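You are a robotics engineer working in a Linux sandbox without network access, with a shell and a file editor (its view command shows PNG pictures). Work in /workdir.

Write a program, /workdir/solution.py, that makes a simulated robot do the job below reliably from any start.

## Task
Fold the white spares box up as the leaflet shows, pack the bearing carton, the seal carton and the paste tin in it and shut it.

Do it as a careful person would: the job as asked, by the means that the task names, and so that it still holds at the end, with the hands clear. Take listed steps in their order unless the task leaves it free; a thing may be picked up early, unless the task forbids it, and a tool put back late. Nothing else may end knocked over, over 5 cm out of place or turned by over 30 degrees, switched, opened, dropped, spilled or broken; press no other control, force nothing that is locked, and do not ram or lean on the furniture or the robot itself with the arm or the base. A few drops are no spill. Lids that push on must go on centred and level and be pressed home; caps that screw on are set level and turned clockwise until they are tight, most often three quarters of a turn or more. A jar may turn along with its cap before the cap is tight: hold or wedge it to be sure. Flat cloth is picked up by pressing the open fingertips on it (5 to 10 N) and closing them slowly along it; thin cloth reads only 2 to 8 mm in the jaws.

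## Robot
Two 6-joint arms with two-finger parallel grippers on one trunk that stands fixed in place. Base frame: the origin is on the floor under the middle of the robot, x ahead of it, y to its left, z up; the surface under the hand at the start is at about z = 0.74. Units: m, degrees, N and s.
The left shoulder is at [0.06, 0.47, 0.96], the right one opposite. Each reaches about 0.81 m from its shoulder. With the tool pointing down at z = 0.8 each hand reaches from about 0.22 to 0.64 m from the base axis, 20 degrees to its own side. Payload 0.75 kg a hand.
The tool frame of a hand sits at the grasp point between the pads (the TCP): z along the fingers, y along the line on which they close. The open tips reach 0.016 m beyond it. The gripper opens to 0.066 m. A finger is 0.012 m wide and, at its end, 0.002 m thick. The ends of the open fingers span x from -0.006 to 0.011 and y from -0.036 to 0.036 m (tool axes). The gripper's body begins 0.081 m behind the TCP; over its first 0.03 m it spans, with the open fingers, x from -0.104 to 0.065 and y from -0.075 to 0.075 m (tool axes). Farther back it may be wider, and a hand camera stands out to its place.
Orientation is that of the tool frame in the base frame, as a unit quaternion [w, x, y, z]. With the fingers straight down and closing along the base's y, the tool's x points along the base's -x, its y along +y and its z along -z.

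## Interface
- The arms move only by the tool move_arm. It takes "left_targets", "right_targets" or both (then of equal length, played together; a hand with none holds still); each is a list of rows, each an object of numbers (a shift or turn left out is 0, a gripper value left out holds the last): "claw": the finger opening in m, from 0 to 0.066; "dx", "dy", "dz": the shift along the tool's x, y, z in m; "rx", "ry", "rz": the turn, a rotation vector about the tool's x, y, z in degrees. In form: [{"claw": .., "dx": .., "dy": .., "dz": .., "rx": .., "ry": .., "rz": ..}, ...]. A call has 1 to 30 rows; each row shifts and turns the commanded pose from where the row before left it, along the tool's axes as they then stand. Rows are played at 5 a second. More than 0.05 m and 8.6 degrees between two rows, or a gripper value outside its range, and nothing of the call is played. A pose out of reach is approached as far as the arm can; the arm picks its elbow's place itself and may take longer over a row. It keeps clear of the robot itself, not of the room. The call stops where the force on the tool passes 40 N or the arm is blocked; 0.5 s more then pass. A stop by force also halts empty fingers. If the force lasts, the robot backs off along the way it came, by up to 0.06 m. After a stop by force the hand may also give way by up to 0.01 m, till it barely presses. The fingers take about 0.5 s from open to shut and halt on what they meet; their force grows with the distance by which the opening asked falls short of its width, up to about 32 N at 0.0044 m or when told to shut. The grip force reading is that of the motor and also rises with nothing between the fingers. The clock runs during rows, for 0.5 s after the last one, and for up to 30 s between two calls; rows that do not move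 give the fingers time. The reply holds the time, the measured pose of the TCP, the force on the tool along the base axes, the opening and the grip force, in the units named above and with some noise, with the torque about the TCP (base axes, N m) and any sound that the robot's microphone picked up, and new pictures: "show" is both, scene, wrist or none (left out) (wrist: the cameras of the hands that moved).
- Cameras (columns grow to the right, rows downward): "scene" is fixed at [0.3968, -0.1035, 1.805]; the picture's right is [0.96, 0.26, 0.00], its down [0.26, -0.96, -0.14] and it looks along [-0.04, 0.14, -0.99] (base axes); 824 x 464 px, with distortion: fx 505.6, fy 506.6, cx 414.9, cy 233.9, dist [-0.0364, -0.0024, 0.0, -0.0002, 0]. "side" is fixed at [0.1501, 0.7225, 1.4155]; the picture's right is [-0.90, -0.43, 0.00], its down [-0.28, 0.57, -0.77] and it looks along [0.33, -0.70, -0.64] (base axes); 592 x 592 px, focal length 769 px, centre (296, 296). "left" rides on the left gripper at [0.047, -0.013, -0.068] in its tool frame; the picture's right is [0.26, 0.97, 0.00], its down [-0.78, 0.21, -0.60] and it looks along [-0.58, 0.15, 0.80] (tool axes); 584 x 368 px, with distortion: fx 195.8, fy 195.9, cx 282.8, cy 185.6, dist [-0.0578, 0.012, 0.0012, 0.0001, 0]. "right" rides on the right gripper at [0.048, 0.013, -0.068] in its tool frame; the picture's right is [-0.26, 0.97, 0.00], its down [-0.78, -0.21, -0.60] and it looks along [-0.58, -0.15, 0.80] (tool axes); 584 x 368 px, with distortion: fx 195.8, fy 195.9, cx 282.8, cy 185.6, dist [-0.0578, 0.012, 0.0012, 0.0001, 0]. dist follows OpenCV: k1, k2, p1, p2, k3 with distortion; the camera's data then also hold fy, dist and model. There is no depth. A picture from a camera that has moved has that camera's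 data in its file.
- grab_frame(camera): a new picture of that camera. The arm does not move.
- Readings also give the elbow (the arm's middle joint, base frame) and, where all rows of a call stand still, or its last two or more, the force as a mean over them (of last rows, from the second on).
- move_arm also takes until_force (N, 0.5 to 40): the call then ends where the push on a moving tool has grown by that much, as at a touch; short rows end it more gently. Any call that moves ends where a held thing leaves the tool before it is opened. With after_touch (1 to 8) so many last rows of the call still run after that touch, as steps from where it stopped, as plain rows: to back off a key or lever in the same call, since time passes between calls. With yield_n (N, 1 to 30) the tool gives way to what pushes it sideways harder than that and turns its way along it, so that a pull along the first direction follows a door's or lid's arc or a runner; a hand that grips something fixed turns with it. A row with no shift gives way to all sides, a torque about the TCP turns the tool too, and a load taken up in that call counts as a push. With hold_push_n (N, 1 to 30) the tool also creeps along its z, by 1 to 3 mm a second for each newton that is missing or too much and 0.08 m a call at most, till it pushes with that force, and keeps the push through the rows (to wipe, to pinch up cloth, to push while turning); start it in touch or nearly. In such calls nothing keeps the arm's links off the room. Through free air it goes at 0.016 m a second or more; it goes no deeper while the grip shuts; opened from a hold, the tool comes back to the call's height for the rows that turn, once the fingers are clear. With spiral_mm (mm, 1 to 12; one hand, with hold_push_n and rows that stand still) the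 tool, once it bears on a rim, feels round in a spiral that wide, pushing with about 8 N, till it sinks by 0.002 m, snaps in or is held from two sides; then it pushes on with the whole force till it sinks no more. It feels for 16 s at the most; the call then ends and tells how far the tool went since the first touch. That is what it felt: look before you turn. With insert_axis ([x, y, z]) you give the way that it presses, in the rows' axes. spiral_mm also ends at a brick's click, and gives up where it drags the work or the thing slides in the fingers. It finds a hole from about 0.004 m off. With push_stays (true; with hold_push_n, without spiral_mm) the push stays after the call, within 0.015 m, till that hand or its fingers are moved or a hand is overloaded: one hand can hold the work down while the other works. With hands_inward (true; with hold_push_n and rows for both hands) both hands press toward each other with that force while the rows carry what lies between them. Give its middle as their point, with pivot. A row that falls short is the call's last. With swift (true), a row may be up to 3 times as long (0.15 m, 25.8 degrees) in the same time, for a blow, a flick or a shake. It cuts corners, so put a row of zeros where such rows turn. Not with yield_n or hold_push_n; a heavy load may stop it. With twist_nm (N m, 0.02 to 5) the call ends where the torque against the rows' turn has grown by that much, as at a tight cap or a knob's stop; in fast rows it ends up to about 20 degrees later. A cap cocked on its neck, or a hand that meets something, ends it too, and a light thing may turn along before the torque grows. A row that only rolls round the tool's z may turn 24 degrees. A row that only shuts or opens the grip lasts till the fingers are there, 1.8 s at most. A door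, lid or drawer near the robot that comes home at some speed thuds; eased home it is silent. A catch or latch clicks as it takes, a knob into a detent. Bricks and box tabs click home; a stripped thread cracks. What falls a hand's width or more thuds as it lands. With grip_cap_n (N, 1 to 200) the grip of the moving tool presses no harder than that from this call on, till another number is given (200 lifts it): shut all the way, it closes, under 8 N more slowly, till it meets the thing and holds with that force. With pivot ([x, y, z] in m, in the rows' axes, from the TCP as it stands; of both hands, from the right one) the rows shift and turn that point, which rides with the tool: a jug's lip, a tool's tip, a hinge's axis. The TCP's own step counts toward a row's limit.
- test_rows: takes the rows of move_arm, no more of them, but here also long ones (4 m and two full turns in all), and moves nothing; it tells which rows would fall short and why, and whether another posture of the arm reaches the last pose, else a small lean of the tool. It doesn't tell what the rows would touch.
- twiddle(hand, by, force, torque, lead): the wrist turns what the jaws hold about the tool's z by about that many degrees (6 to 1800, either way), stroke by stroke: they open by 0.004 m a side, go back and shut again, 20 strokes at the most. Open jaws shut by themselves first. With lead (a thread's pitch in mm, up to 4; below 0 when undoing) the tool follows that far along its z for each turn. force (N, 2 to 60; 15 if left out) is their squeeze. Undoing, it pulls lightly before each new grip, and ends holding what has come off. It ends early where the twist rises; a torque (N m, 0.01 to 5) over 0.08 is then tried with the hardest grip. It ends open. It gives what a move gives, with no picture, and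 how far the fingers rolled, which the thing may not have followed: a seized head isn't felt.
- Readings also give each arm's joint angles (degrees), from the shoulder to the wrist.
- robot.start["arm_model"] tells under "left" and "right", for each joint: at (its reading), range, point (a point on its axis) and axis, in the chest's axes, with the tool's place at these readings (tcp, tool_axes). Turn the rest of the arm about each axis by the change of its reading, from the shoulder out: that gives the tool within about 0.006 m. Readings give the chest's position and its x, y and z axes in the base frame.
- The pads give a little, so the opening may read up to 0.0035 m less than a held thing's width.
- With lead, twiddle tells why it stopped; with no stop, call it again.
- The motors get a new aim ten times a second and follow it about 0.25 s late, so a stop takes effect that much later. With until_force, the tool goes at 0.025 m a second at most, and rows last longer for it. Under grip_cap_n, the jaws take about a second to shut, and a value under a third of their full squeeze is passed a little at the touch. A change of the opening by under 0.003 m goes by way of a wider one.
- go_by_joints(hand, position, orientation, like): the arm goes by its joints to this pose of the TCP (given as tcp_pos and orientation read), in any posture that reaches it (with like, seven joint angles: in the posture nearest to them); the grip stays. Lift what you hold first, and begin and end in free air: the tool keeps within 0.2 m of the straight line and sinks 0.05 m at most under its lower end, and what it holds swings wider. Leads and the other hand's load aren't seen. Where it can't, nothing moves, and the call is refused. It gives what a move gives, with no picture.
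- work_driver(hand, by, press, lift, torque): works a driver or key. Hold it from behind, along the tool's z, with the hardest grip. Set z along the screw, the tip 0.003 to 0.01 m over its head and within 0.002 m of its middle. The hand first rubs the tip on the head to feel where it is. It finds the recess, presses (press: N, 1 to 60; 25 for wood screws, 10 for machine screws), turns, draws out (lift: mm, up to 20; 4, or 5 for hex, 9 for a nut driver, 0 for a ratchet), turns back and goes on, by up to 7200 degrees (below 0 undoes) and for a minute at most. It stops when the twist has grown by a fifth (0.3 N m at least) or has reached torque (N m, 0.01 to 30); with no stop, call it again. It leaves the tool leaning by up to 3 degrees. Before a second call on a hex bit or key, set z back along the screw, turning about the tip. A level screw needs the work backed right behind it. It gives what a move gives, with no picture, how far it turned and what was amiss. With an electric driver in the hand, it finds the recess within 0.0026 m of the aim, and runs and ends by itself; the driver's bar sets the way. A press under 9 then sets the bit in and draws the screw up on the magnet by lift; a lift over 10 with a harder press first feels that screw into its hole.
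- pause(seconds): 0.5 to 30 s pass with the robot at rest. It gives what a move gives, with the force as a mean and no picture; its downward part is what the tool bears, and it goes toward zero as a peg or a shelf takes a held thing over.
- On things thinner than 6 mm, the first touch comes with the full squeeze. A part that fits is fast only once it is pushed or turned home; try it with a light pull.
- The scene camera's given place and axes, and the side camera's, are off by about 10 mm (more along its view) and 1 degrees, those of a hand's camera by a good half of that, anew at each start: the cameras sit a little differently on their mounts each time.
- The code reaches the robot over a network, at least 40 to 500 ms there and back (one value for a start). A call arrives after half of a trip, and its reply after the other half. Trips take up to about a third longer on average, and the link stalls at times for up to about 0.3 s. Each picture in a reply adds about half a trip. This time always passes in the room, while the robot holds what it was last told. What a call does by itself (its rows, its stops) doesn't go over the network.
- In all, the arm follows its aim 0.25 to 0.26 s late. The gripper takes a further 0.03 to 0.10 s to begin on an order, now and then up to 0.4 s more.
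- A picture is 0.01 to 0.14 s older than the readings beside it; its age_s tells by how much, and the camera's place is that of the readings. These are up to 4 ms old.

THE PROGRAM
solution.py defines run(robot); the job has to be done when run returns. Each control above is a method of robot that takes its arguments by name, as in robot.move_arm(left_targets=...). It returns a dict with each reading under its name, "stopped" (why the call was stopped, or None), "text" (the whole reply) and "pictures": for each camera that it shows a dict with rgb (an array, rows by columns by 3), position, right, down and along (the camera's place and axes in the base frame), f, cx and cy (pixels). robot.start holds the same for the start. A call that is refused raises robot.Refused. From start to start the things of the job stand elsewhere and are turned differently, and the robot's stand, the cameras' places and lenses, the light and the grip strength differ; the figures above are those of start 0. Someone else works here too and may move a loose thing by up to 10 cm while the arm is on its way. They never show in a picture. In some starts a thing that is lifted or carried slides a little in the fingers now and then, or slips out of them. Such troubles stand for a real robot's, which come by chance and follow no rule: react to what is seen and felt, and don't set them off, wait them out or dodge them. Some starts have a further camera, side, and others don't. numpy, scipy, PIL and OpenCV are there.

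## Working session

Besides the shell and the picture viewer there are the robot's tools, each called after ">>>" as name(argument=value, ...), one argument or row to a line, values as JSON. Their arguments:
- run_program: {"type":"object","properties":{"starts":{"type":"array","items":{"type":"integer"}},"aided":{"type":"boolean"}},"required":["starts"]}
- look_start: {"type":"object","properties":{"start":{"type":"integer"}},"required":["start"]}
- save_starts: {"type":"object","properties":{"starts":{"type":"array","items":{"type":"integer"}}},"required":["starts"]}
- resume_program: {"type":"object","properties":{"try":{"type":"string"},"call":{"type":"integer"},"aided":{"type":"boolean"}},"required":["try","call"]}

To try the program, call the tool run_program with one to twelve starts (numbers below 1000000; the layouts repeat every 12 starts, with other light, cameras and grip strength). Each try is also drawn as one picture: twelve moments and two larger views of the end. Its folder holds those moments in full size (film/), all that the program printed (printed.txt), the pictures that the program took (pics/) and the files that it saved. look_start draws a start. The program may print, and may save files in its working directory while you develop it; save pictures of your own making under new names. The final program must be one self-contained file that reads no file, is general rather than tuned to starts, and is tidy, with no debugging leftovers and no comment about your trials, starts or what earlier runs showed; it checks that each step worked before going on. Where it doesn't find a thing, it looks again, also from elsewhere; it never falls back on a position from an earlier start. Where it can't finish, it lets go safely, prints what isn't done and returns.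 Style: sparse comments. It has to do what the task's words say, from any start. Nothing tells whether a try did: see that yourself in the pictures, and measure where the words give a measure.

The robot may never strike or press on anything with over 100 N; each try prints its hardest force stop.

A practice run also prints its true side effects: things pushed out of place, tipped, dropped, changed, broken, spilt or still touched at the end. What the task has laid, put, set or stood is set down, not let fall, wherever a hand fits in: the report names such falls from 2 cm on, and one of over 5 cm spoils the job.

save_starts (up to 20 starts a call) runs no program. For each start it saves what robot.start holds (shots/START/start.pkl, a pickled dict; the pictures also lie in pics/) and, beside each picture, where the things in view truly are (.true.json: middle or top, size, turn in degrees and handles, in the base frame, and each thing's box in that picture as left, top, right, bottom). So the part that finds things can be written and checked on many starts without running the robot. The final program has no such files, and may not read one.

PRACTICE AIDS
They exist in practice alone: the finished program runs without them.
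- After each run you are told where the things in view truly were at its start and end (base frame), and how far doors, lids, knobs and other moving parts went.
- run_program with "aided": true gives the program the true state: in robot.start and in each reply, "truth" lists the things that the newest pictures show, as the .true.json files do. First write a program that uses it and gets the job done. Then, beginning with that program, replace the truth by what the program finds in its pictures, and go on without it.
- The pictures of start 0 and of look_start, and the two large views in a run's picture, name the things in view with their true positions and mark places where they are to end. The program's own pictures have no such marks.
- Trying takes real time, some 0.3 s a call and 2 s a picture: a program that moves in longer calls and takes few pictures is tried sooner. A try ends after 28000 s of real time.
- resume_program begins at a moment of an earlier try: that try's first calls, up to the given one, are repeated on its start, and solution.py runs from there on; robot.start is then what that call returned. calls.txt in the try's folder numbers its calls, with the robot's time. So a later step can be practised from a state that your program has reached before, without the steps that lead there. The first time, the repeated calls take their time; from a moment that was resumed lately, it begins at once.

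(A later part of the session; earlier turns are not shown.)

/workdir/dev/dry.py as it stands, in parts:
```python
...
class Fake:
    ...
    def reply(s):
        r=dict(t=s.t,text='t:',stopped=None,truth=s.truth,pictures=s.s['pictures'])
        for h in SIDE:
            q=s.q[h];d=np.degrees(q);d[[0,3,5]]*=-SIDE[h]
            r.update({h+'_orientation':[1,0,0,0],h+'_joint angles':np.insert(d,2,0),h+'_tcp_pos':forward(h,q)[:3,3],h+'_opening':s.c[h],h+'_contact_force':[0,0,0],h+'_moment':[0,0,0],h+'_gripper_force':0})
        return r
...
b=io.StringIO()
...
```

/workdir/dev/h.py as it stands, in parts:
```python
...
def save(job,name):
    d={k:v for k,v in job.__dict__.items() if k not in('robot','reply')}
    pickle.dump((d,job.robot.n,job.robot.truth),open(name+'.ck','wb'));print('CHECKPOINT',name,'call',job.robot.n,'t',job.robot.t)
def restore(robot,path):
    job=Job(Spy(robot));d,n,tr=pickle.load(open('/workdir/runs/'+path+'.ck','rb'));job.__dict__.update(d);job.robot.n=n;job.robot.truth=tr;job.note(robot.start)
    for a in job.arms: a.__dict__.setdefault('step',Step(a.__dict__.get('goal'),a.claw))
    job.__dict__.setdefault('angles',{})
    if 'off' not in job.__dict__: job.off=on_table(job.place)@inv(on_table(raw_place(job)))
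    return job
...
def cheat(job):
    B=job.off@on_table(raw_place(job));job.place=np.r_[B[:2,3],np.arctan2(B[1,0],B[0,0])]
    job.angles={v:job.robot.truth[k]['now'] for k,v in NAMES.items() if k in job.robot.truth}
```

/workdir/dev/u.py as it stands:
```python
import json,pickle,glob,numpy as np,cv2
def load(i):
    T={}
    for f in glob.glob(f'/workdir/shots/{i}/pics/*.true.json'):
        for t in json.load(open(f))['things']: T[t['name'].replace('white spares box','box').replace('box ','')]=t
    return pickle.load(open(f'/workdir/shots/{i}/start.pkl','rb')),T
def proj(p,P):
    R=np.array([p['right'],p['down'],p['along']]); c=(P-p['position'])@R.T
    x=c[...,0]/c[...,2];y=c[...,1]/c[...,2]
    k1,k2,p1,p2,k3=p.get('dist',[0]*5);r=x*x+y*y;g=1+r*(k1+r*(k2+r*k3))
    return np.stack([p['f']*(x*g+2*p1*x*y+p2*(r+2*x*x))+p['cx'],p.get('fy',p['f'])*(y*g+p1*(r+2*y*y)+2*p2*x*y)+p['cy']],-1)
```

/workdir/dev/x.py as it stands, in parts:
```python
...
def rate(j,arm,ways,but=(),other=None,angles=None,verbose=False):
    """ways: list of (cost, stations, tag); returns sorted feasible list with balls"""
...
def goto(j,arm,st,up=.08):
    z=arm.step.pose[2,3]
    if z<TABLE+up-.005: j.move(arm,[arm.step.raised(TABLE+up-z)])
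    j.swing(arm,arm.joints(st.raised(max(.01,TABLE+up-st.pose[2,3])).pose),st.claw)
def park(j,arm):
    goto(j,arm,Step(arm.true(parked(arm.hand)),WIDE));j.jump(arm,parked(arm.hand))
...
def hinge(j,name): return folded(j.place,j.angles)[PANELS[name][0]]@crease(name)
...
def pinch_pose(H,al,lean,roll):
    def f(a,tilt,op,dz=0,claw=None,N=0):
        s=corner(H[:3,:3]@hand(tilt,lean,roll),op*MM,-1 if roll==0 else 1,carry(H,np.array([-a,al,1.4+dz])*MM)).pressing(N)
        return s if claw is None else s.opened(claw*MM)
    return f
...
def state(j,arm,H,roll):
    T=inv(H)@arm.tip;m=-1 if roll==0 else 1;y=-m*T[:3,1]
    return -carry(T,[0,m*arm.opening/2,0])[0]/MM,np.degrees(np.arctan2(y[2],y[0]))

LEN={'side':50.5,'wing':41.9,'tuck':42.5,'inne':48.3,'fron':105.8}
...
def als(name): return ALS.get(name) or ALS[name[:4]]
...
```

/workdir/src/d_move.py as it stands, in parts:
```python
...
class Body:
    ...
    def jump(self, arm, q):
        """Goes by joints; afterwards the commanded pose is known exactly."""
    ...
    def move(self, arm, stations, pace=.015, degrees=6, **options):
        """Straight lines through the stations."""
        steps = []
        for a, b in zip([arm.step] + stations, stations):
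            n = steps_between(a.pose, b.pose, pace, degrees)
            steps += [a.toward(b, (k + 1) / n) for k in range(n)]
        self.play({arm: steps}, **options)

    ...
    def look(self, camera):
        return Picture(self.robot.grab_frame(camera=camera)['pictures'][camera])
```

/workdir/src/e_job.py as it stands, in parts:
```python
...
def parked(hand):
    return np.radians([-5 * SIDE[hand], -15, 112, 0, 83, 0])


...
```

View /workdir/start0/pics/000_side.png

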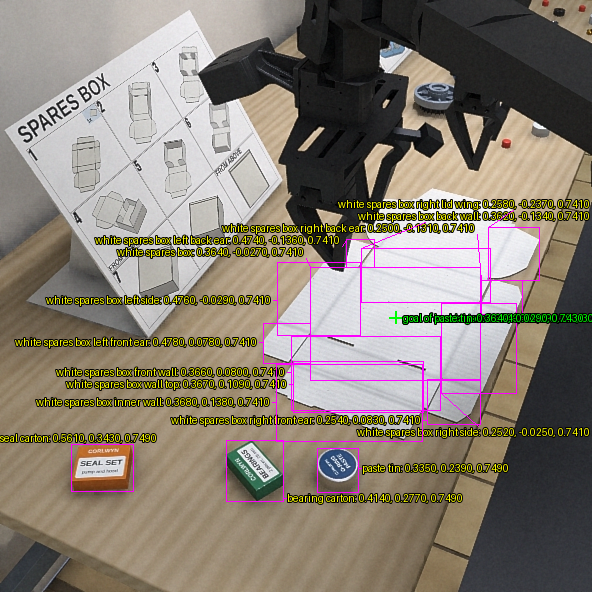

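View /workdir/start0/pics/000_scene.png

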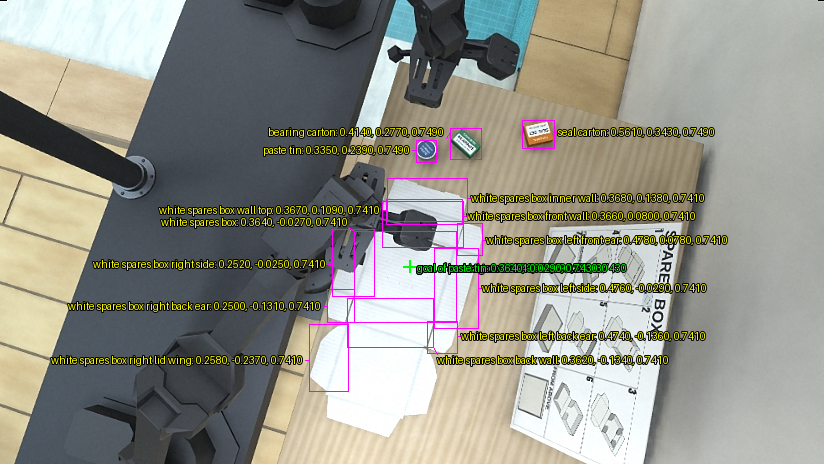

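```bash
cd /workdir && dev/l 3; ls my; cat shots/0/pics/*scene.true.json | python3 -c "
import json,sys
d=json.load(sys.stdin)
print([k for k in d if k!='things'])
for t in d['things']: print(json.dumps(t)[:420])"
```

```text
== /workdir/runs/017_start4
rate left 70 ik 4 free 4 (60, -20, 0) cost 21 gap 23 [-39.  61.  51. -19.  59.  44.] [-55.  49.  86.  85.  34. -44.]
rate right 70 ik 0 free 0
70 close a=3.7 t=-2.5 box 408,-37,2 12 t0  |  err [1.4 1.  0.3] op 55.2 g 7 F [10. -8. 21.]
71 t4 a=4.7 t=4.1 box 408,-37,1 12 t0 Sf=7.4 |  err [2.3 1.7 0.1] op 54.7 g 9 F [ 15. -11.  15.]
72 t15 a=4.2 t=14.5 box 411,-36,2 12 t0  |  err [-9.   1.2 -3.5] op 22.1 g 0 F [ 1. -3. 20.]
73 t48 a=7.2 t=46.5 box 419,-31,2 10 t0  |  err [ -4.1   5.3 -15.2] op 0.0 g 0 F [ 2. -2.  2.]
74 up a=16.2 t=-0.0 box 417,-32,1 11 t0  |  err [-0.2  0.3 -1.2] op 63.5 g 0 F [-15.  11.   1.]
rate left 70 ik 12 free 12 (-30, 20, 0) cost 30 gap 12 [ -61.   44.   86.   -7.   34. -160.] [ -44.   64.   55.  -53.   82. -139.]
rate right 70 ik 17 free 17 (60, -20, 180) cost 19 gap 22 [ 47.  32. 111.  33.  27. 100.] [ 36.  60.  62.  38.  95. 117.]
83 close a=3.2 t=-2.5 box 415,-34,1 11 t0  |  err [-2.5 -0.5  0.6] op 53.1 g 8 F [ 3.  4. 17.]
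84 t4 a=2.5 t=4.7 box 415,-33,1 11 t0 Sn=7.6 |  err [-4.2 -0.8  0.8] op 51.7 g 10 F [-10.  -9.  21.]
85 t15 a=2.5 t=15.4 box 415,-33,1 11 t0 Sn=18.9 |  err [-3.7 -0.9  1. ] op 51.3 g 11 F [-10.  -9.  22.]
86 t48 a=-4.0 t=47.6 box 416,-33,1 10 t0 Sn=15.9 |  err [-0.  -1.4 -8.7] op 19.1 g 0 F [-9. -6.  5.]
87 up a=0.8 t=0.1 box 423,-31,1 9 t0 Sn=12.6 |  err [1.1 0.8 0.8] op 63.5 g 0 F [ 7.  6. -5.]
CHECKPOINT lifted call 90 t 155.1
rate left 210 ik 80 free 68 (-60, 0, 0, 180) cost 3 gap 26 [-61.  48.  71.  -1.  65.  17.] [-54.  54.  60.  -1.  69.  24.]
rate right 210 ik 166 free 143 (0, 0, 0, 180) cost 0 gap 35 [ 58.  42.  83.   0.  56. 142.] [ 53.  51.  66.   0.  64. 136.]
pair left (-60, 0, 0, 0) (45, -60, 20, 75, 30)
94 press box 423,-31,1 9 t0 Sn=12.6 |  err [-0.1 -0.6 -0.1] op 0.0 g 16 F [ 2.  2. 20.]
98 stroke box 423,-31,1 9 t0 Sn=12.7 |  err [-4.1 -0.5 -1.2] op 64.2 g 1 F [-11.  13.   4.]
99 stroke box 424,-31,1 9 t0 Sn=40.4 |  err [-8.3  0.4 -5.5] op 64.4 g 2 F [-6.  0. -8.]
100 stroke box 424,-31,1 9 t0 Sn=83.1 |  err [-6.6 -1.8 -0.3] op 64.2 g 2 F [-12.  14.   3.]
101 stroke box 424,-31,1 9 t0 Sn=118.4 |  err [-3.1 -2.7  1.6] op 31.5 g 1 F [-7.  8.  4.]
102 stroke box 424,-31,1 9 t0 Sn=138.8 Efn=-6.9 Ebn=-6.9 |  err [-2.7 -3.   7. ] op 13.1 g 2 F [-13.  14.  11.]
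103 stroke box 424,-31,1 9 t0 Sn=145.1 Efn=-21.3 Ebn=-21.3 |  err [-3.2 -3.6 12. ] op 13.6 g 3 F [-14.  17.  17.]
105 back box 424,-31,1 9 t0 Sn=77.7 Efn=-10.6 Ebn=-10.6 |  err [ 0.7  0.8 -1.3] op 65.8 g 0 F [-1.  2. -5.]
rate left 210 ik 8 free 8 (60, 0, -30, 180) cost 21 gap 35 [ -35.   56.   59.  -30.   50. -120.] [ -39.   49.   76.  -35.   40. -118.]
rate right 210 ik 6 free 6 (-60, 0, 20, 180) cost 53 gap 4 [ 34.  65.  38.  19.  71. -68.] [ 36.  52.  67.  22.  55. -71.]
pair left (60, 0, -30, 180) (-45, -60, 10, 50, 0)
114 press box 424,-31,1 9 t0 Sn=77.7 Efn=-10.6 Ebn=-10.6 |  err [0.9 0.5 0.5] op 0.0 g 16 F [ 8.  7. 19.]
118 stroke box 424,-31,1 9 t0 Sn=77.7 Efn?=-10.6 Ebn=-10.6 |  err [ 0.9  0.9 -2.2] op 65.5 g 0 F [14. -9. -5.]
119 stroke box 424,-31,1 9 t0 Sn=77.7 Efn?=-10.6 Ebn=-10.6 |  err [ 1.1  0.5 -2.1] op 65.8 g 0 F [14. -9. -6.]
120 stroke box 424,-31,1 9 t0 Sn=77.7 Efn=-10.6 Ebn=-10.6 |  err [ 1.1  0.7 -2.3] op 65.8 g 0 F [12. -9. -6.]
121 stroke box 424,-31,1 9 t0 Sn=77.7 Efn=-10.6 Ebn=-10.6 |  err [ 0.5  0.6 -1.9] op 30.6 g 0 F [ 13. -10.  -5.]
122 stroke box 424,-31,1 9 t0 Sn=77.7 Efn=-10.6 Ebn=-10.6 |  err [ 0.4  0.8 -0.6] op 11.7 g 0 F [ 2. -2.  4.]
123 stroke box 424,-31,1 9 t0 Sn=77.7 Efn=-10.6 Ebn=-10.6 |  err [ 1.   1.  -0.6] op 11.7 g 0 F [ 3. -2.  2.]
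125 dwell box 423,-32,1 9 t0 Sn=77.6 Efn=-10.6 Ebn=-10.6 |  err [-1.6  2.  -5.5] op 11.7 g 0 F [-2.  1.  3.]
126 back box 423,-32,1 9 t0 Sn=77.6 Efn?=-10.6 Ebn=-10.6 |  err [-0.   1.7 -3. ] op 66.0 g 0 F [-3.  1. -5.]
CHECKPOINT sides call 132 t 269.7
== /workdir/runs/018_start4
side+ -20 cap 6
   t -2.5 th 0.0 h 1.0 a 4.9 pen -0.5 g 4 Fz 21
   t 0.4 th 3.2 h 1.0 a 4.8 pen -0.4 g 4 Fz 17
   t 2.1 th 5.1 h 1.1 a 5.0 pen -0.2 g 4 Fz 17
   t 4.0 th 7.2 h 1.0 a 4.9 pen -0.0 g 4 Fz 16
   t 5.9 th 9.2 h 1.0 a 5.0 pen 0.1 g 4 Fz 17
   t 8.1 th 11.6 h 1.0 a 5.1 pen 0.4 g 6 Fz 16
   t 9.9 th 13.6 h 1.0 a 5.2 pen 0.5 g 6 Fz 16
   t 11.8 th 13.7 h -0.8 a 5.2 pen 0.3 g 6 Fz 17
   t 13.3 th 0.1 h -14.2 a 5.3 pen 26.6 g 0 Fz 19
side+ -20 cap 11
   t -2.4 th 0.2 h 1.1 a 3.6 pen -0.2 g 10 Fz 21
   t -0.0 th 2.9 h 1.2 a 3.8 pen 0.2 g 10 Fz 18
   t 2.2 th 5.2 h 1.1 a 3.9 pen 0.3 g 10 Fz 16
   t 4.2 th 7.5 h 1.2 a 4.1 pen 0.5 g 10 Fz 18
   t 6.0 th 9.3 h 1.1 a 3.7 pen 0.4 g 9 Fz 16
   t 8.1 th 11.6 h 1.2 a 3.9 pen 0.6 g 9 Fz 16
   t 10.0 th 13.6 h 1.1 a 3.9 pen 0.8 g 10 Fz 17
   t 11.9 th 15.6 h 1.1 a 4.0 pen 0.9 g 10 Fz 16
   t 13.7 th 17.6 h 1.1 a 3.9 pen 1.0 g 10 Fz 17
side+ -20 cap 16
   t -2.6 th 1.7 h 2.5 a 2.3 pen -0.1 g 13 Fz 20
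   t 0.3 th 4.7 h 2.5 a 2.6 pen 0.4 g 14 Fz 17
   t 2.3 th 6.8 h 2.5 a 1.2 pen 0.4 g 11 Fz 16
   t 4.1 th 8.4 h 2.4 a -1.1 pen 0.4 g 14 Fz 16
   t 5.9 th 10.0 h 2.3 a -1.0 pen 0.5 g 14 Fz 16
   t 8.1 th 12.3 h 2.4 a -1.1 pen 0.6 g 15 Fz 15
   t 10.0 th 14.1 h 2.4 a -1.0 pen 0.7 g 14 Fz 15
   t 12.0 th 16.1 h 2.5 a -1.0 pen 0.7 g 14 Fz 16
   t 13.8 th 18.1 h 2.6 a -0.8 pen 1.2 g 14 Fz 15
side- 0 cap 4
   t -3.0 th 0.1 h 1.5 a 4.3 pen 0.1 g 5 Fz 22
   t -0.1 th 3.2 h 1.6 a 4.2 pen 0.0 g 5 Fz 18
   t 1.8 th 5.4 h 1.7 a 4.4 pen 0.4 g 4 Fz 17
   t 3.8 th 7.5 h 1.6 a 4.5 pen 0.5 g 4 Fz 18
   t 5.7 th 9.3 h 1.3 a 4.3 pen 0.3 g 4 Fz 19
   t 7.7 th 0.0 h -8.8 a 4.5 pen 12.0 g 0 Fz 17
side- 0 cap 7
   t -2.9 th 0.1 h 1.4 a 4.0 pen 0.2 g 6 Fz 22
   t -0.1 th 3.2 h 1.5 a 3.9 pen 0.1 g 6 Fz 19
   t 1.7 th 5.1 h 1.5 a 3.8 pen 0.2 g 5 Fz 18
   t 3.6 th 7.2 h 1.5 a 4.1 pen 0.5 g 5 Fz 18
   t 5.8 th 9.5 h 1.5 a 3.8 pen 0.5 g 6 Fz 18
   t 7.9 th 11.8 h 1.5 a 3.8 pen 0.5 g 6 Fz 18
   t 9.7 th 13.7 h 1.5 a 3.8 pen 0.5 g 6 Fz 19
   t 11.7 th 15.3 h 1.0 a 3.7 pen 0.6 g 6 Fz 19
   t 13.7 th 0.1 h -14.2 a 4.0 pen 20.0 g 0 Fz 16
side- 0 cap 11
   t -3.1 th 0.2 h 1.7 a 4.3 pen 0.5 g 10 Fz 21
   t -0.4 th 3.2 h 1.8 a 4.3 pen 0.5 g 11 Fz 18
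   t 2.0 th 5.7 h 1.8 a 4.3 pen 0.5 g 10 Fz 18
   t 3.7 th 7.6 h 1.8 a 4.3 pen 0.7 g 10 Fz 17
   t 5.7 th 9.7 h 1.7 a 4.2 pen 0.6 g 10 Fz 19
   t 7.7 th 11.9 h 1.7 a 4.3 pen 1.0 g 9 Fz 19
   t 9.7 th 14.0 h 1.7 a 4.3 pen 1.0 g 11 Fz 20
   t 11.6 th 16.0 h 1.7 a 3.9 pen 0.8 g 10 Fz 19
   t 13.7 th 18.3 h 1.7 a 4.2 pen 1.1 g 9 Fz 19
side- 20 cap 7
   t -2.9 th 3.5 h 4.5 a 5.3 pen 0.8 g 6 Fz 19
   t -0.2 th 6.5 h 4.5 a 5.4 pen 0.9 g 5 Fz 17
   t 2.2 th 9.2 h 4.5 a 5.2 pen 1.0 g 6 Fz 18
   t 4.0 th 11.0 h 4.4 a 5.3 pen 1.3 g 6 Fz 18
   t 6.0 th 13.3 h 4.4 a 5.6 pen 1.6 g 6 Fz 18
   t 7.9 th 15.2 h 4.3 a 5.5 pen 1.5 g 6 Fz 18
   t 10.0 th 17.6 h 4.3 a 5.3 pen 1.5 g 6 Fz 20
   t 11.9 th 19.6 h 4.2 a 5.8 pen 2.0 g 6 Fz 19
   t 13.8 th 21.6 h 4.2 a 5.4 pen 1.8 g 6 Fz 20
side- 20 cap 11
   t -2.9 th 4.8 h 5.6 a 4.0 pen 1.1 g 10 Fz 18
   t -0.0 th 8.0 h 5.7 a 2.7 pen 1.0 g 10 Fz 16
   t 2.2 th 10.3 h 5.6 a 2.9 pen 1.2 g 9 Fz 17
   t 4.0 th 12.2 h 5.6 a 2.6 pen 1.1 g 10 Fz 16
   t 6.2 th 14.1 h 5.5 a 0.1 pen 1.1 g 10 Fz 19
   t 8.0 th 15.8 h 5.5 a 0.1 pen 1.1 g 10 Fz 18
   t 10.0 th 17.8 h 5.4 a 0.4 pen 1.7 g 10 Fz 18
   t 12.1 th 19.9 h 5.4 a 0.1 pen 1.4 g 10 Fz 19
   t 14.1 th 21.9 h 5.4 a 0.2 pen 1.7 g 10 Fz 20
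== /workdir/runs/019_start4
rate left 70 ik 4 free 4 (60, -20, 0) cost 21 gap 23 [-39.  61.  51. -19.  59.  44.] [-55.  49.  86.  85.  34. -44.]
rate right 70 ik 0 free 0
70 close a=3.0 t=-2.6 box 407,-37,2 12 t0  |  err [0.8 0.9 0. ] op 53.8 g 8 F [ 9. -6. 21.]
71 t3 a=3.5 t=3.0 box 407,-37,1 12 t0 Sf=6.1 |  err [0.9 1.  0.1] op 53.6 g 10 F [ 15. -10.  17.]
72 t10 a=3.7 t=9.8 box 408,-38,1 12 t0 Sf=13.2 |  err [0.3 1.3 0.6] op 53.4 g 12 F [ 12. -10.  16.]
73 t22 a=-1.8 t=21.0 box 415,-34,2 10 t0  |  err [-10.1   0.5  -8.3] op 0.0 g 9 F [ 3. -7. 12.]
74 t48 a=1.1 t=46.6 box 416,-31,2 10 t0  |  err [ -3.9   5.6 -15.5] op 0.0 g 9 F [ 3. -2.  4.]
75 up a=1.0 t=0.2 box 408,-35,2 12 t0  |  err [-0.5  0.9 -2.1] op 63.3 g 0 F [-15.  12.   1.]
rate left 70 ik 15 free 9 (0, 20, 0) cost 45 gap 8 [ -63.   48.   77.   -5.   38. -165.] [ -46.   69.   43.  -53.   83. -145.]
rate right 70 ik 22 free 22 (60, -10, 180) cost 16 gap 27 [ 51.  32. 108.  11.  33. 123.] [ 39.  63.  56.  30. 102. 120.]
84 close a=1.7 t=-2.6 box 406,-37,1 12 t0  |  err [-3.  -1.3  0.6] op 51.7 g 8 F [ 0.  2. 18.]
85 t3 a=1.4 t=3.3 box 406,-37,1 12 t0 Sn=6.2 |  err [-3.4 -1.2  0.5] op 50.6 g 10 F [-7. -7. 19.]
86 t10 a=1.0 t=10.2 box 406,-37,1 12 t0 Sn=13.1 |  err [-2.8 -1.3  0.5] op 50.4 g 11 F [-9. -9. 21.]
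87 t22 a=-1.2 t=22.0 box 407,-36,1 12 t0 Sn=24.4 |  err [-2.1 -0.6  0.9] op 47.6 g 14 F [-13. -10.  21.]
88 t48 a=-20.5 t=47.2 box 414,-35,1 10 t0 Sn=12.4 |  err [ -0.3  -1.9 -10.9] op 0.0 g 15 F [-11.  -9.   4.]
89 up a=-5.9 t=-0.0 box 416,-37,1 10 t0 Sn=11.3 |  err [1.2 0.2 1.1] op 63.5 g 0 F [ 6.  7. -3.]
CHECKPOINT lifted call 92 t 158.5
rate left 210 ik 69 free 48 (-60, 0, 0, 180) cost 3 gap 19 [-62.  48.  70.  -1.  65.  15.] [-55.  54.  59.  -1.  70.  22.]
rate right 210 ik 169 free 127 (0, 0, 0, 180) cost 0 gap 29 [ 58.  40.  86.   0.  55. 141.] [ 53.  49.  69.   0.  63. 135.]
pair right (0, 0, 0, 180) (45, 60, 40, -50, 60)
96 press box 416,-37,1 10 t0 Sn=11.3 |  err [ 0.5 -0.5  1. ] op 0.0 g 17 F [ 8. -6. 20.]
100 stroke box 416,-37,1 10 t0 Sn=11.3 |  err [-2.5  0.1 -0.4] op 64.4 g 2 F [ -9. -11.   3.]
101 stroke box 418,-36,1 10 t0 Sn=46.6 |  err [-1.   1.3 -0.8] op 65.5 g 4 F [-8. -5. -3.]
102 stroke box 418,-36,1 10 t0 Sn=95.4 |  err [5.  1.2 0. ] op 64.4 g 2 F [-12. -10.  -0.]
103 stroke box 418,-36,1 11 t0 Sn=132.6 |  err [ 8.1 -3.1 -2. ] op 32.4 g 1 F [-10. -10.   3.]
104 stroke box 419,-36,1 11 t0 Sn=146.8 Efn=-24.9 Ebn=-24.9 |  err [ 5.9 -2.6  4.3] op 17.7 g 4 F [-13. -16.  18.]
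105 stroke box 419,-36,1 11 t0 Sn=160.1 Efn=-72.7 Ebn=-72.6 |  err [ 6.4 -2.6  3.7] op 16.1 g 0 F [ -7. -10.  18.]
108 settle box 419,-36,1 11 t0 Sn=161.4 Efn=-78.8 Ebn=-78.9 |  err [ 7.2 -2.5  2.7] op 17.0 g 2 F [-2. -6. 24.]
110 back box 419,-36,1 11 t0 Sn=91.1 Efn=-41.6 Ebn=-41.6 |  err [-0.3  1.  -1.3] op 66.0 g 0 F [ 0. -1. -6.]
rate left 210 ik 8 free 8 (60, 0, -20, 180) cost 19 gap 39 [ -38.   60.   50.  -17.   58. -135.] [ -45.   49.   72.  -17.   46. -139.]
rate right 210 ik 6 free 4 (-60, 0, 20, 180) cost 57 gap 3 [ 34.  67.  36.  20.  71. -70.] [ 37.  48.  74.  23.  52. -74.]
pair left (60, 0, -20, 180) (-45, -60, 10, 75, 0)
119 press box 418,-36,1 11 t0 Sn=91.0 Efn=-41.6 Ebn=-41.6 |  err [0.1 0.6 0.3] op 0.0 g 17 F [ 3.  4. 20.]
123 stroke box 418,-36,1 11 t0 Sn=91.0 Efn=-41.6 Ebn=-41.6 |  err [ 0.4  0.3 -1.8] op 65.5 g 1 F [ 16. -12.  -5.]
124 stroke box 418,-36,1 11 t0 Sn=91.0 Efn=-41.6 Ebn=-41.6 |  err [-12.7  -2.2  -4.9] op 65.5 g 0 F [ 15. -11.  -5.]
125 stroke box 418,-36,1 11 t0 Sn=91.0 Efn=-41.6 Ebn=-41.6 |  err [-14.2  -2.5  -5. ] op 65.5 g 0 F [ 13. -11.  -4.]
126 stroke box 418,-36,1 11 t0 Sn=91.0 Efn=-41.6 Ebn=-41.6 |  err [-16.5   2.  -12.9] op 31.5 g 0 F [ 12. -11.  -5.]
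127 stroke box 418,-36,1 11 t0 Sn=91.0 Efn=-41.6 Ebn=-41.6 |  err [-14.1   4.8 -15.7] op 15.4 g 0 F [ 4. -3.  3.]
128 stroke box 418,-36,1 11 t0 Sn=91.0 Efn=-41.6 Ebn=-41.6 |  err [ -9.8   6.4 -14.5] op 15.2 g 0 F [ 4. -2. 10.]
131 settle box 418,-36,1 11 t0 Sn=91.0 Efn=-41.6 Ebn=-41.6 |  err [ -8.1   3.8 -14.7] op 14.5 g 0 F [ 2. -2. 11.]
133 dwell box 418,-36,1 11 t0 Sn=91.0 Efn=-41.6 Ebn=-41.6 |  err [ -8.4   3.5 -14.6] op 15.0 g 0 F [0. 2. 9.]
134 back box 418,-36,1 11 t0 Sn=91.0 Efn=-41.6 Ebn=-41.6 |  err [ 2.2  1.2 -2.6] op 65.5 g 0 F [-1.  1. -5.]
CHECKPOINT sides call 139 t 285.3
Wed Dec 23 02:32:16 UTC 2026
a.png
all_scene.png
all_side.png
leaf.png
rect.png
['time_s']
{"name": "white spares box", "centre": [0.364, -0.027, 0.741], "size": [0.173, 0.163, 0.003], "yaw": 179.0, "tilt": 0, "foot_top_z": [0.74, 0.743], "box": [354, 231, 456, 322]}
{"name": "bearing carton", "centre": [0.414, 0.277, 0.749], "size": [0.058, 0.034, 0.019], "yaw": -27.0, "tilt": 0, "foot_top_z": [0.74, 0.759], "box": [450, 128, 481, 159]}
{"name": "white spares box inside", "top": [0.364, -0.029, 0.743], "size": [0.146, 0.126], "yaw": 179.0}
{"name": "seal carton", "centre": [0.561, 0.343, 0.749], "size": [0.056, 0.046, 0.018], "yaw": -151.0, "tilt": 0, "foot_top_z": [0.74, 0.758], "box": [522, 120, 554, 148]}
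{"name": "paste tin", "centre": [0.335, 0.239, 0.749], "size": [0.044, 0.044, 0.019], "yaw": -33.0, "tilt": 0, "foot_top_z": [0.74, 0.759], "box": [416, 140, 436, 162]}
{"name": "white spares box right side", "centre": [0.252, -0.025, 0.741], "moves": "turns", "axis": [0.02, 1.0, 0.0], "pivot": [0.278, -0.025, 0.741], "now": 0.0, "shut_open": [90.0, 0.0], "box": [332, 229, 374, 296]}
{"name": "white spares box right front ear", "centre": [0.254, 0.083, 0.741], "handles": [[0.259, 0.105, 0.741]], "moves": "turns", "axis": [1.0, -0.02, 0.0], "pivot": [0.253, 0.054, 0.741], "now": -0.0, "shut_open": [90.0, 0.0]}
{"name": "white spares box front wall", "centre": [0.366, 0.08, 0.741], "moves": "turns", "axis": [1.0, -0.02, 0.0], "pivot": [0.366, 0.055, 0.741], "now": -0.0, "shut_open": [90.0, 0.0], "box": [382, 201, 463, 247]}
{"name": "white spares box wall top", "centre": [0.367, 0.109, 0.741], "moves": "turns", "axis": [1.0, -0.02, 0.0], "pivot": [0.367, 0.106, 0.741], "now": -0.0, "shut_open": [90.0, 0.0], "box": [386, 199, 462, 224]}
{"name": "white spares box right back ear", "centre": [0.25, -0.131, 0.741], "handles": [[0.254, -0.153, 0.741]], "moves": "turns", "axis": [-1.0, 0.02, 0.0], "pivot": [0.25, -0.103, 0.741], "now": 0.0, "shut_open": [90.0, 0.0], "box": [327, 289, 354, 322]}
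{"name": "white spares box back wall", "centre": [0.362, -0.134, 0.741], "moves": "turns", "axis": [-1.0, 0.02, 0.0], "pivot": [0.363, -0.109, 0.741], "now": -0.0, "shut_open": [90.0, 0.0], "box": [347, 298, 433, 347]}
{"name": "white spares box inner wall", "centre": [0.368, 0.138, 0.741], "handles": [[0.368, 0.155, 0.741]], "moves": "turns", "axis": [1.0, -0.02, 0.0], "pivot": [0.367, 0.112, 0.741], "now": -0.0, "shut_open": [90.0, 0.0], "box": [387, 178, 467, 221]}
{"name": "white spares box left side", "centre": [0.476, -0.029, 0.741], "moves": "turns", "axis": [-0.02, -1.0, 0.0], "pivot": [0.451, -0.029, 0.741], "now": 0.0, "shut_open": [90.0, 0.0], "box": [434, 248, 478, 328]}
{"name": "white spares box left front ear", "centre": [0.478, 0.078, 0.741], "handles": [[0.469, 0.101, 0.741]], "moves": "turns", "axis": [1.0, -0.02, 0.0], "pivot": [0.479, 0.049, 0.741], "now": -0.0, "shut_open": [90.0, 0.0], "box": [457, 223, 482, 255]}
{"name": "white spares box left back ear", "centre": [0.474, -0.136, 0.741], "handles": [[0.463, -0.158, 0.741]], "moves": "turns", "axis": [-1.0, 0.02, 0.0], "pivot": [0.475, -0.107, 0.741], "now": 0.0, "shut_open": [90.0, 0.0], "box": [427, 321, 457, 353]}
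{"name": "white spares box right lid wing", "centre": [0.258, -0.237, 0.741], "handles": [[0.243, -0.249, 0.741]], "moves": "turns", "axis": [0.02, 1.0, 0.0], "pivot": [0.278, -0.235, 0.741], "now": 0.0, "shut_open": [90.0, 0.0], "box": [309, 324, 348, 391]}
```

View /workdir/my/leaf.png

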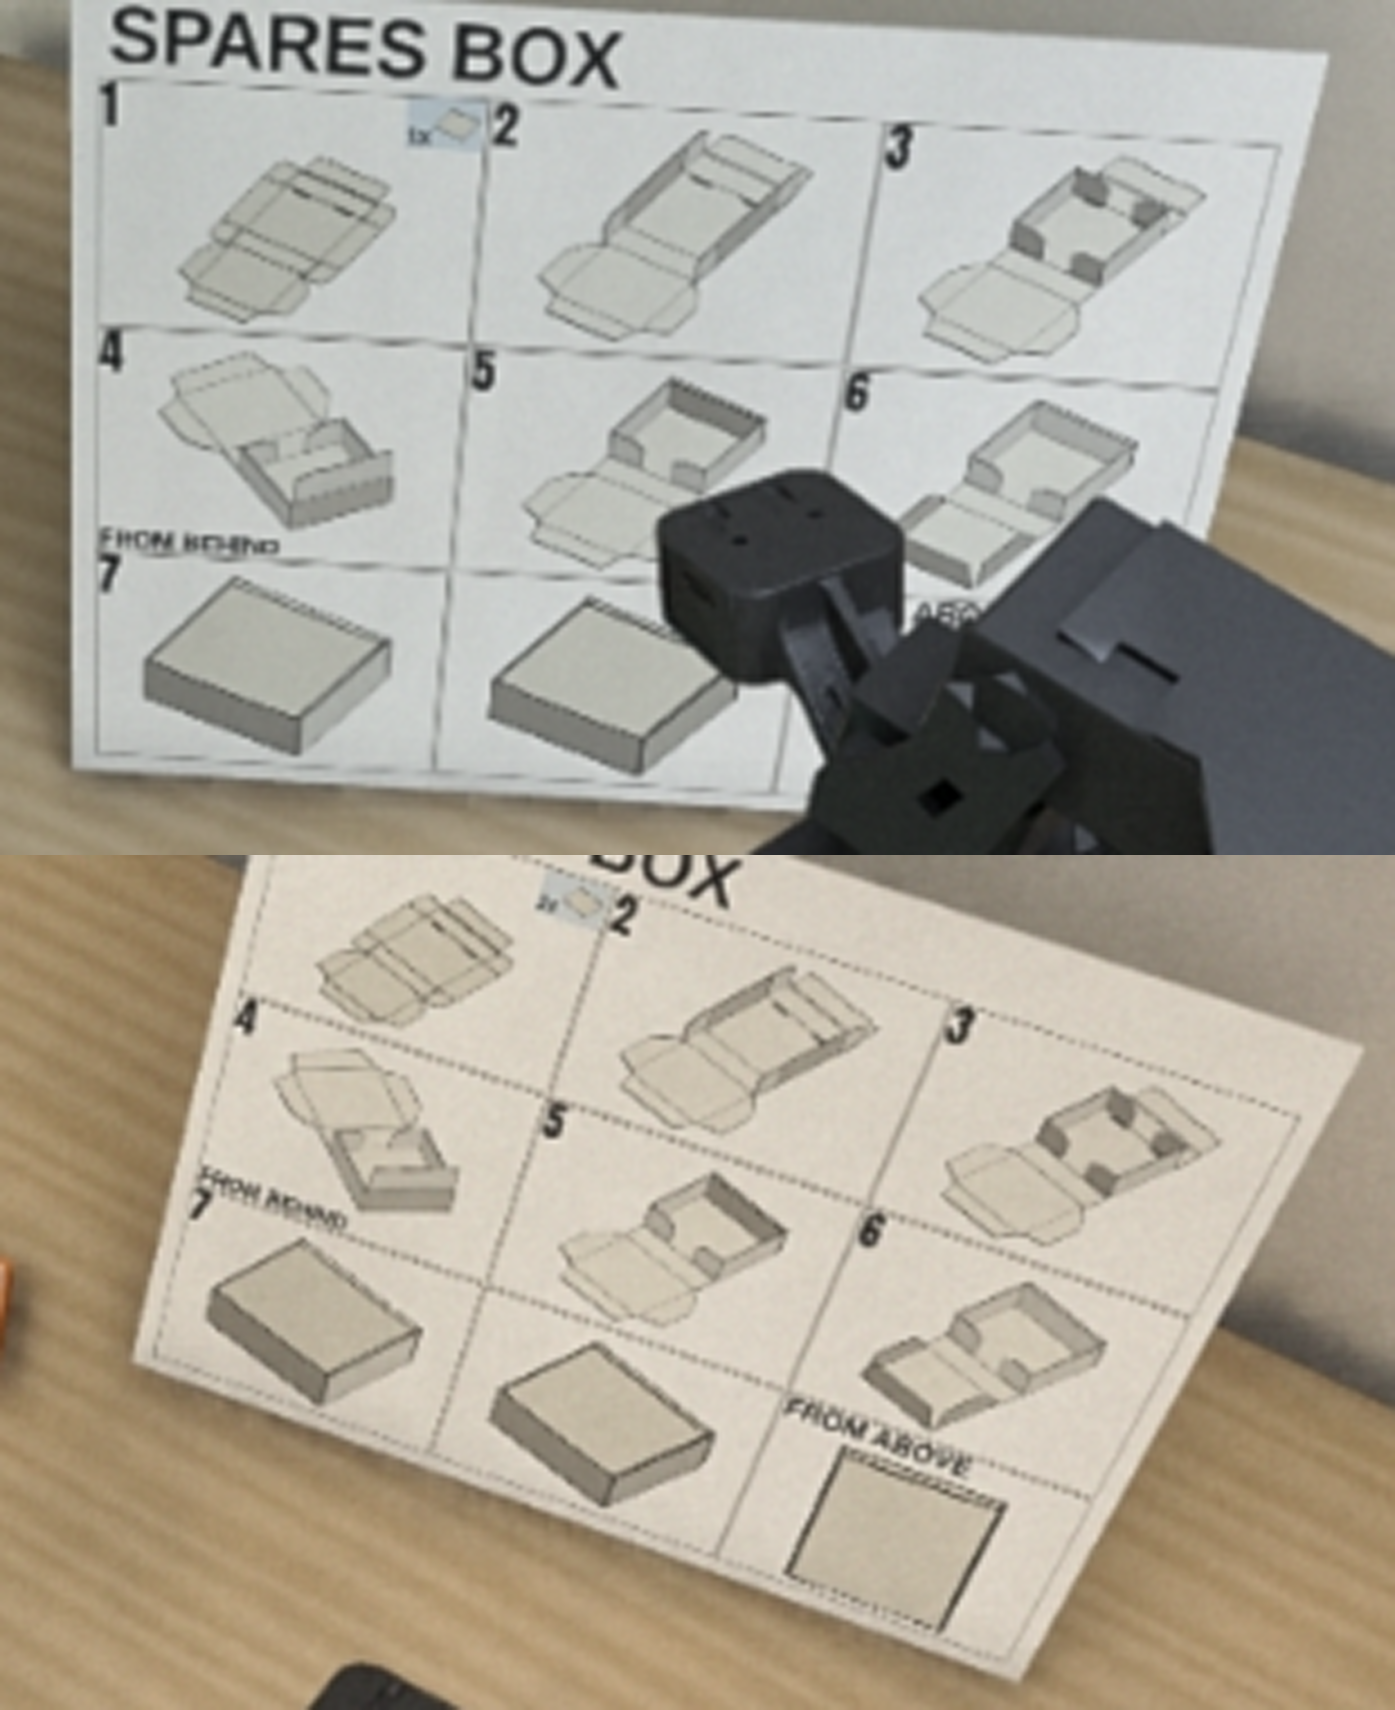

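View /workdir/my/all_scene.png

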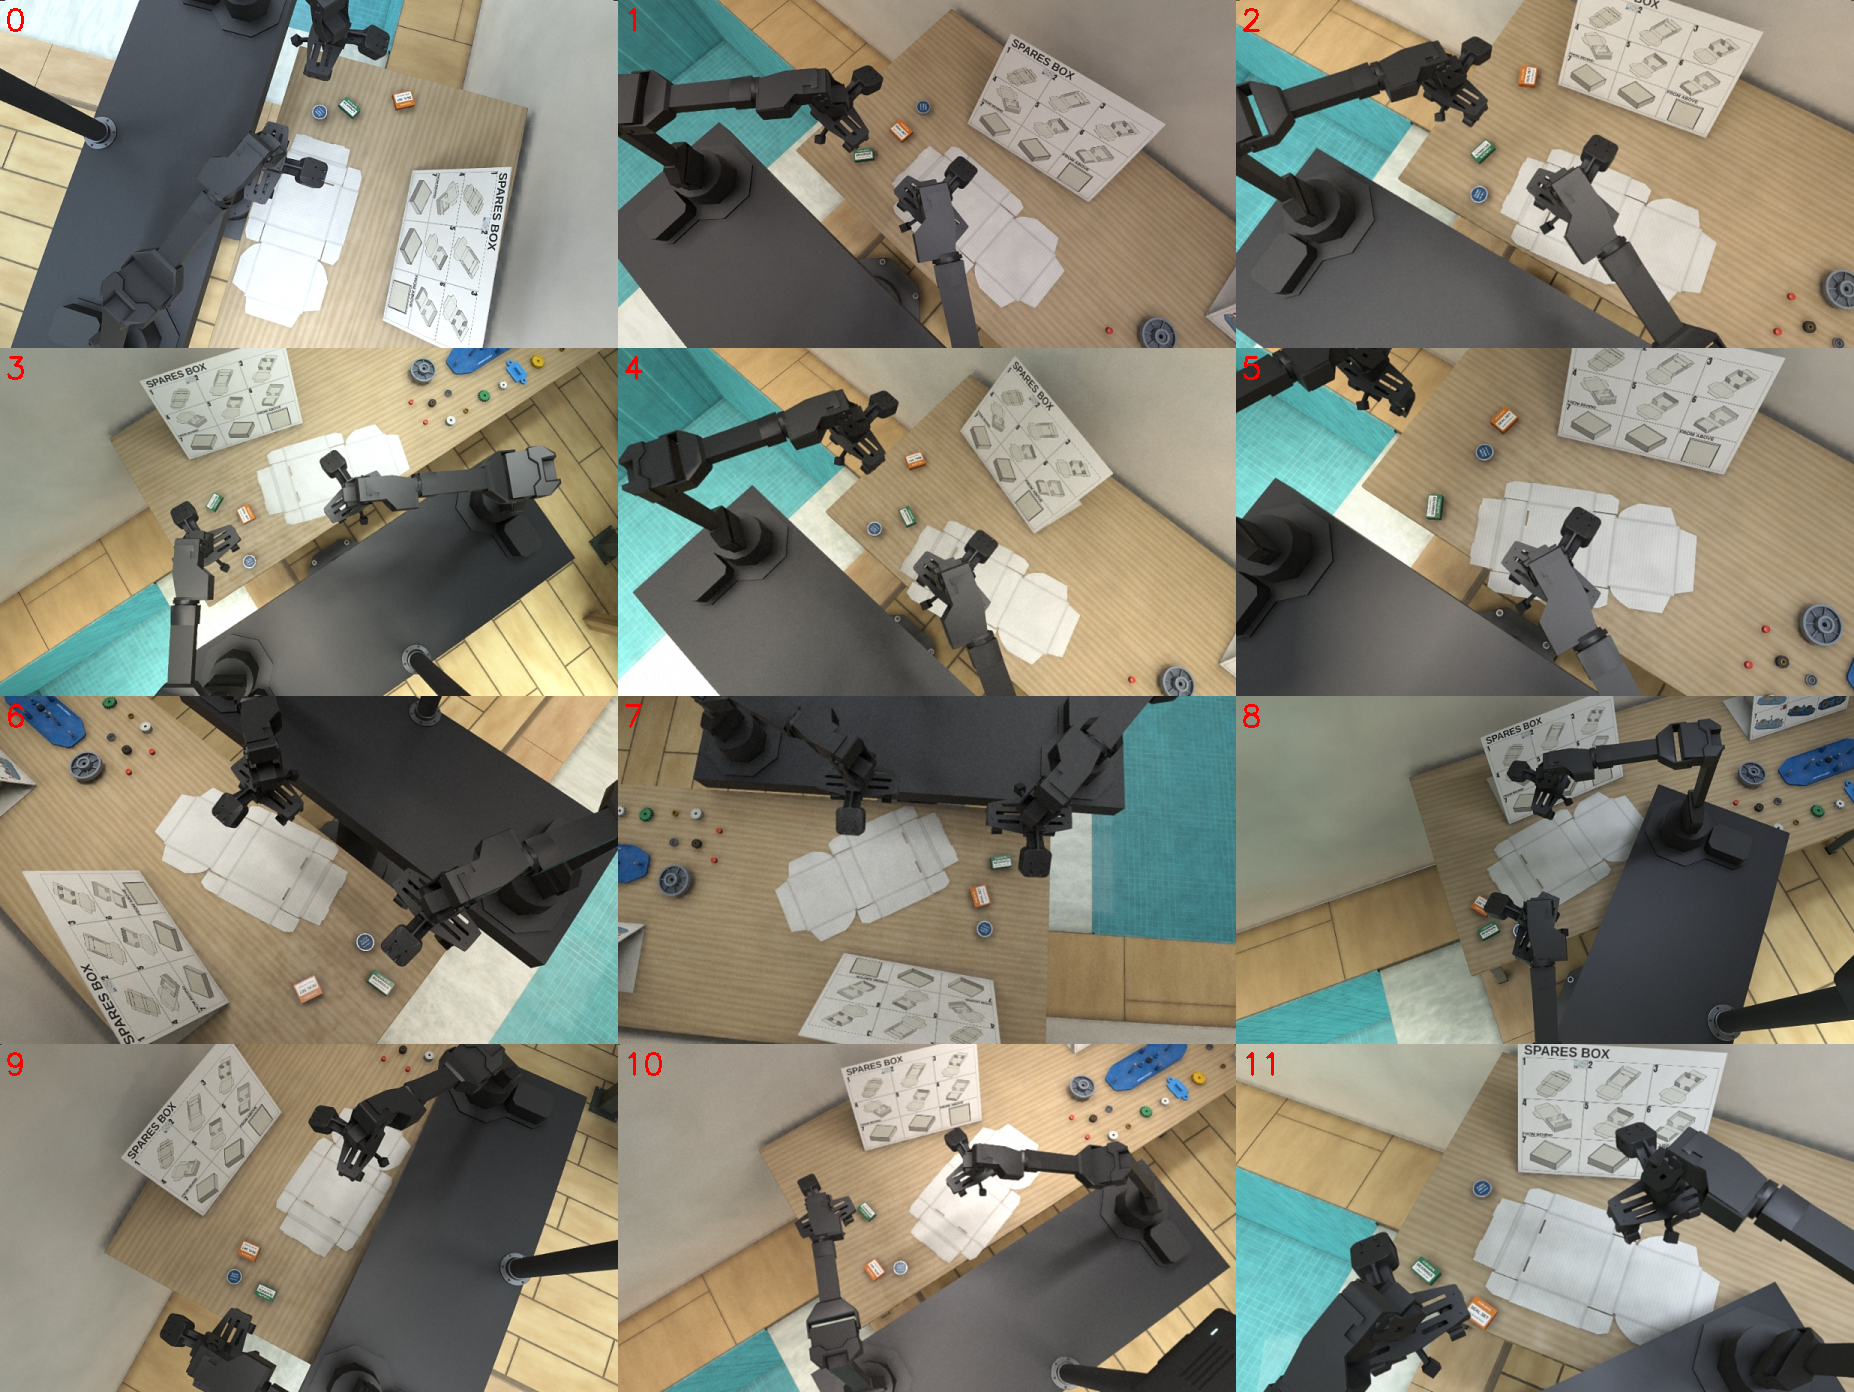

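```bash
cd /workdir && cat > dev/y.py <<'EOF'
from x import *
def gap(L,a,t,th):
    t,th=np.radians([t,th])
    if th-t>np.radians(85): return (1.4+a*np.sin(th)+(1.4+2*np.sin(t))*np.cos(th))/np.sin(th-t)
    u,z=L*np.cos(th)+1.4*np.sin(th)+a,L*np.sin(th)-1.4*np.cos(th)-1.4-2*np.sin(t)
    return u*np.cos(t)+z*np.sin(t)-.087*(z*np.cos(t)-u*np.sin(t))
def carried(L,a,t0,rest,t):
    perp=L*np.sin(np.radians(rest-t0))+a*(np.sin(np.radians(t))-np.sin(np.radians(t0)))
    return t+np.degrees(np.arcsin(min(perp/L,.9)))
def pinch_path(L,rest,goal,top,amax):
    r=np.radians(rest);t0=-2.9 if rest<35 else 5
    a=min(amax,62.5-gap(L,0,t0,rest))
    path=[(t,gap(L,a,t,carried(L,a,t0,rest,t))) for t in np.linspace(t0,top,8 if rest<6 else 4)]
    if goal is not None: path.append((top,gap(L,a,top,goal)))
    return a,path
def pinch(j,name,goal,arms=None,N=22,cap=13,a0=10,pace=1):
    j.look('scene');cheat(j);L=LEN[name[:4]];rest=j.angles[name];H=hinge(j,name);p0=j.place.copy()
    best=[]
    for arm in arms or j.arms:
        ways=[]
        for top in ((35,28) if rest<6 else (45,38,30)):
            a,path=pinch_path(L,rest,None if rest<6 else min(goal,top+84) if rest<50 else goal,top,a0 if rest<2 else 46)
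            ways+=[(abs(lean)*.6+abs(al)*.05-top,[pinch_pose(H,al,lean,roll)(a,t,o) for t,o in path[::-2][::-1]+[]],(al,lean,roll,a,path))
              for lean in range(-30,31,10) for roll in(0,180) for al in als(name)]
        best+=[(o[0],arm,o[1][2]) for o in rate(j,arm,ways,but=[name])[:1]]
    _,arm,(al,lean,roll,a,path)=min(best,key=lambda b:b[0])
    f=pinch_pose(H,al,lean,roll);t0=path[0][0];log=[]
    def T():
        cheat(j);aa,t=state(j,arm,hinge(j,name),roll)
        log.append('t%.0f:%.0f a%.0f o%.0f g%.0f F%.0f'%(t,j.angles[name],aa,arm.opening*1e3,j.reply[arm.hand+'_gripper_force'],norm(arm.force)))
    op=min(66,path[0][1]+4)
    goto(j,arm,f(a,t0,op));j.look(arm.hand)
    j.move(arm,[f(a,t0,op,12+L*np.sin(np.radians(rest)))]);j.move(arm,[f(a,t0,op,-1),f(a,t0,op,-1,N=N)],pace=.005)
    claw=path[0][1]-4
    j.move(arm,[f(a,t0,path[0][1],-1,claw,N)]*5,grip_cap_n=cap);T();lost=False
    for (tp,_),(t,o) in zip(path,path[1:]):
        if t>tp:
            if o-4<claw-3: claw=o-4
            elif o-2.5<claw: claw-=3.01
            j.move(arm,[f(a,t,o,-1+2*np.sin(np.radians(t)),claw,N)],degrees=pace if rest<6 else 2);T()
            if rest<6 and j.angles[name]<t: lost=True;break
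        else:
            while claw>o-1:
                now=arm.opening/MM
                if now>claw+7: break
                cs=[c for c in (claw-3.05,claw-6.1,claw-9.15) if c>o-4.1];claw=max(cs[-1],0)
                j.move(arm,[f(a,t,max(c+2,0),-1+2*np.sin(np.radians(t)),max(c,0),N) for c in cs],grip_cap_n=200);T()
    o=arm.opening/MM
    j.move(arm,[f(a,t,c,0,N=10) for c in np.arange(66,o+3,-6)[::-1]]+[f(a,min(t,15),66,-1,N=6),f(a,min(t,15),66,3)],grip_cap_n=200)
    cheat(j);back=min(a,58-gap(L,0,0,j.angles[name]))
    j.move(arm,[f(back,0,66,8),f(back,0,66,70)]);cheat(j)
    print(j.robot.n,name,arm.hand,(al,lean,roll),'rest %.1f -> %.1f'%(rest,j.angles[name]),'shift',(j.place-p0)*[1e3,1e3,57],'\n    ',' | '.join(log))
    park(j,arm)
EOF
cat > solution.py <<'EOF'
import sys; sys.path.insert(0,'/workdir/dev')
from y import *
def run(robot):
    j=restore(robot,'005_start4/cal')
    for h in j.arms: j.jump(h,parked(h.hand))
    for name in ('side+','side-','tuck','wing+','wing-'):
        for k in range(4):
            pinch(j,name,163)
            if j.angles[name]>80: break
        save(j,name)
EOF
N=12 python3 dev/dry.py; rm -f *.ck
```

```text
     t0:0 a-10 o48 g0 F0 | t5:0 a-7 o48 g0 F0
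rate left 84 ik 0 free 0
277 wing- right (-10, 0, 180) rest 0.0 -> 0.0 shift [0. 0. 0.] 
     t0:0 a-10 o48 g0 F0 | t5:0 a-7 o48 g0 F0
rate left 84 ik 0 free 0
289 wing- right (-10, 0, 180) rest 0.0 -> 0.0 shift [0. 0. 0.] 
     t0:0 a-10 o48 g0 F0 | t5:0 a-7 o48 g0 F0
rate left 84 ik 0 free 0
301 wing- right (-10, 0, 180) rest 0.0 -> 0.0 shift [0. 0. 0.] 
     t0:0 a-10 o48 g0 F0 | t5:0 a-7 o48 g0 F0
CHECKPOINT wing- call 304 t 252.79999999999418
```

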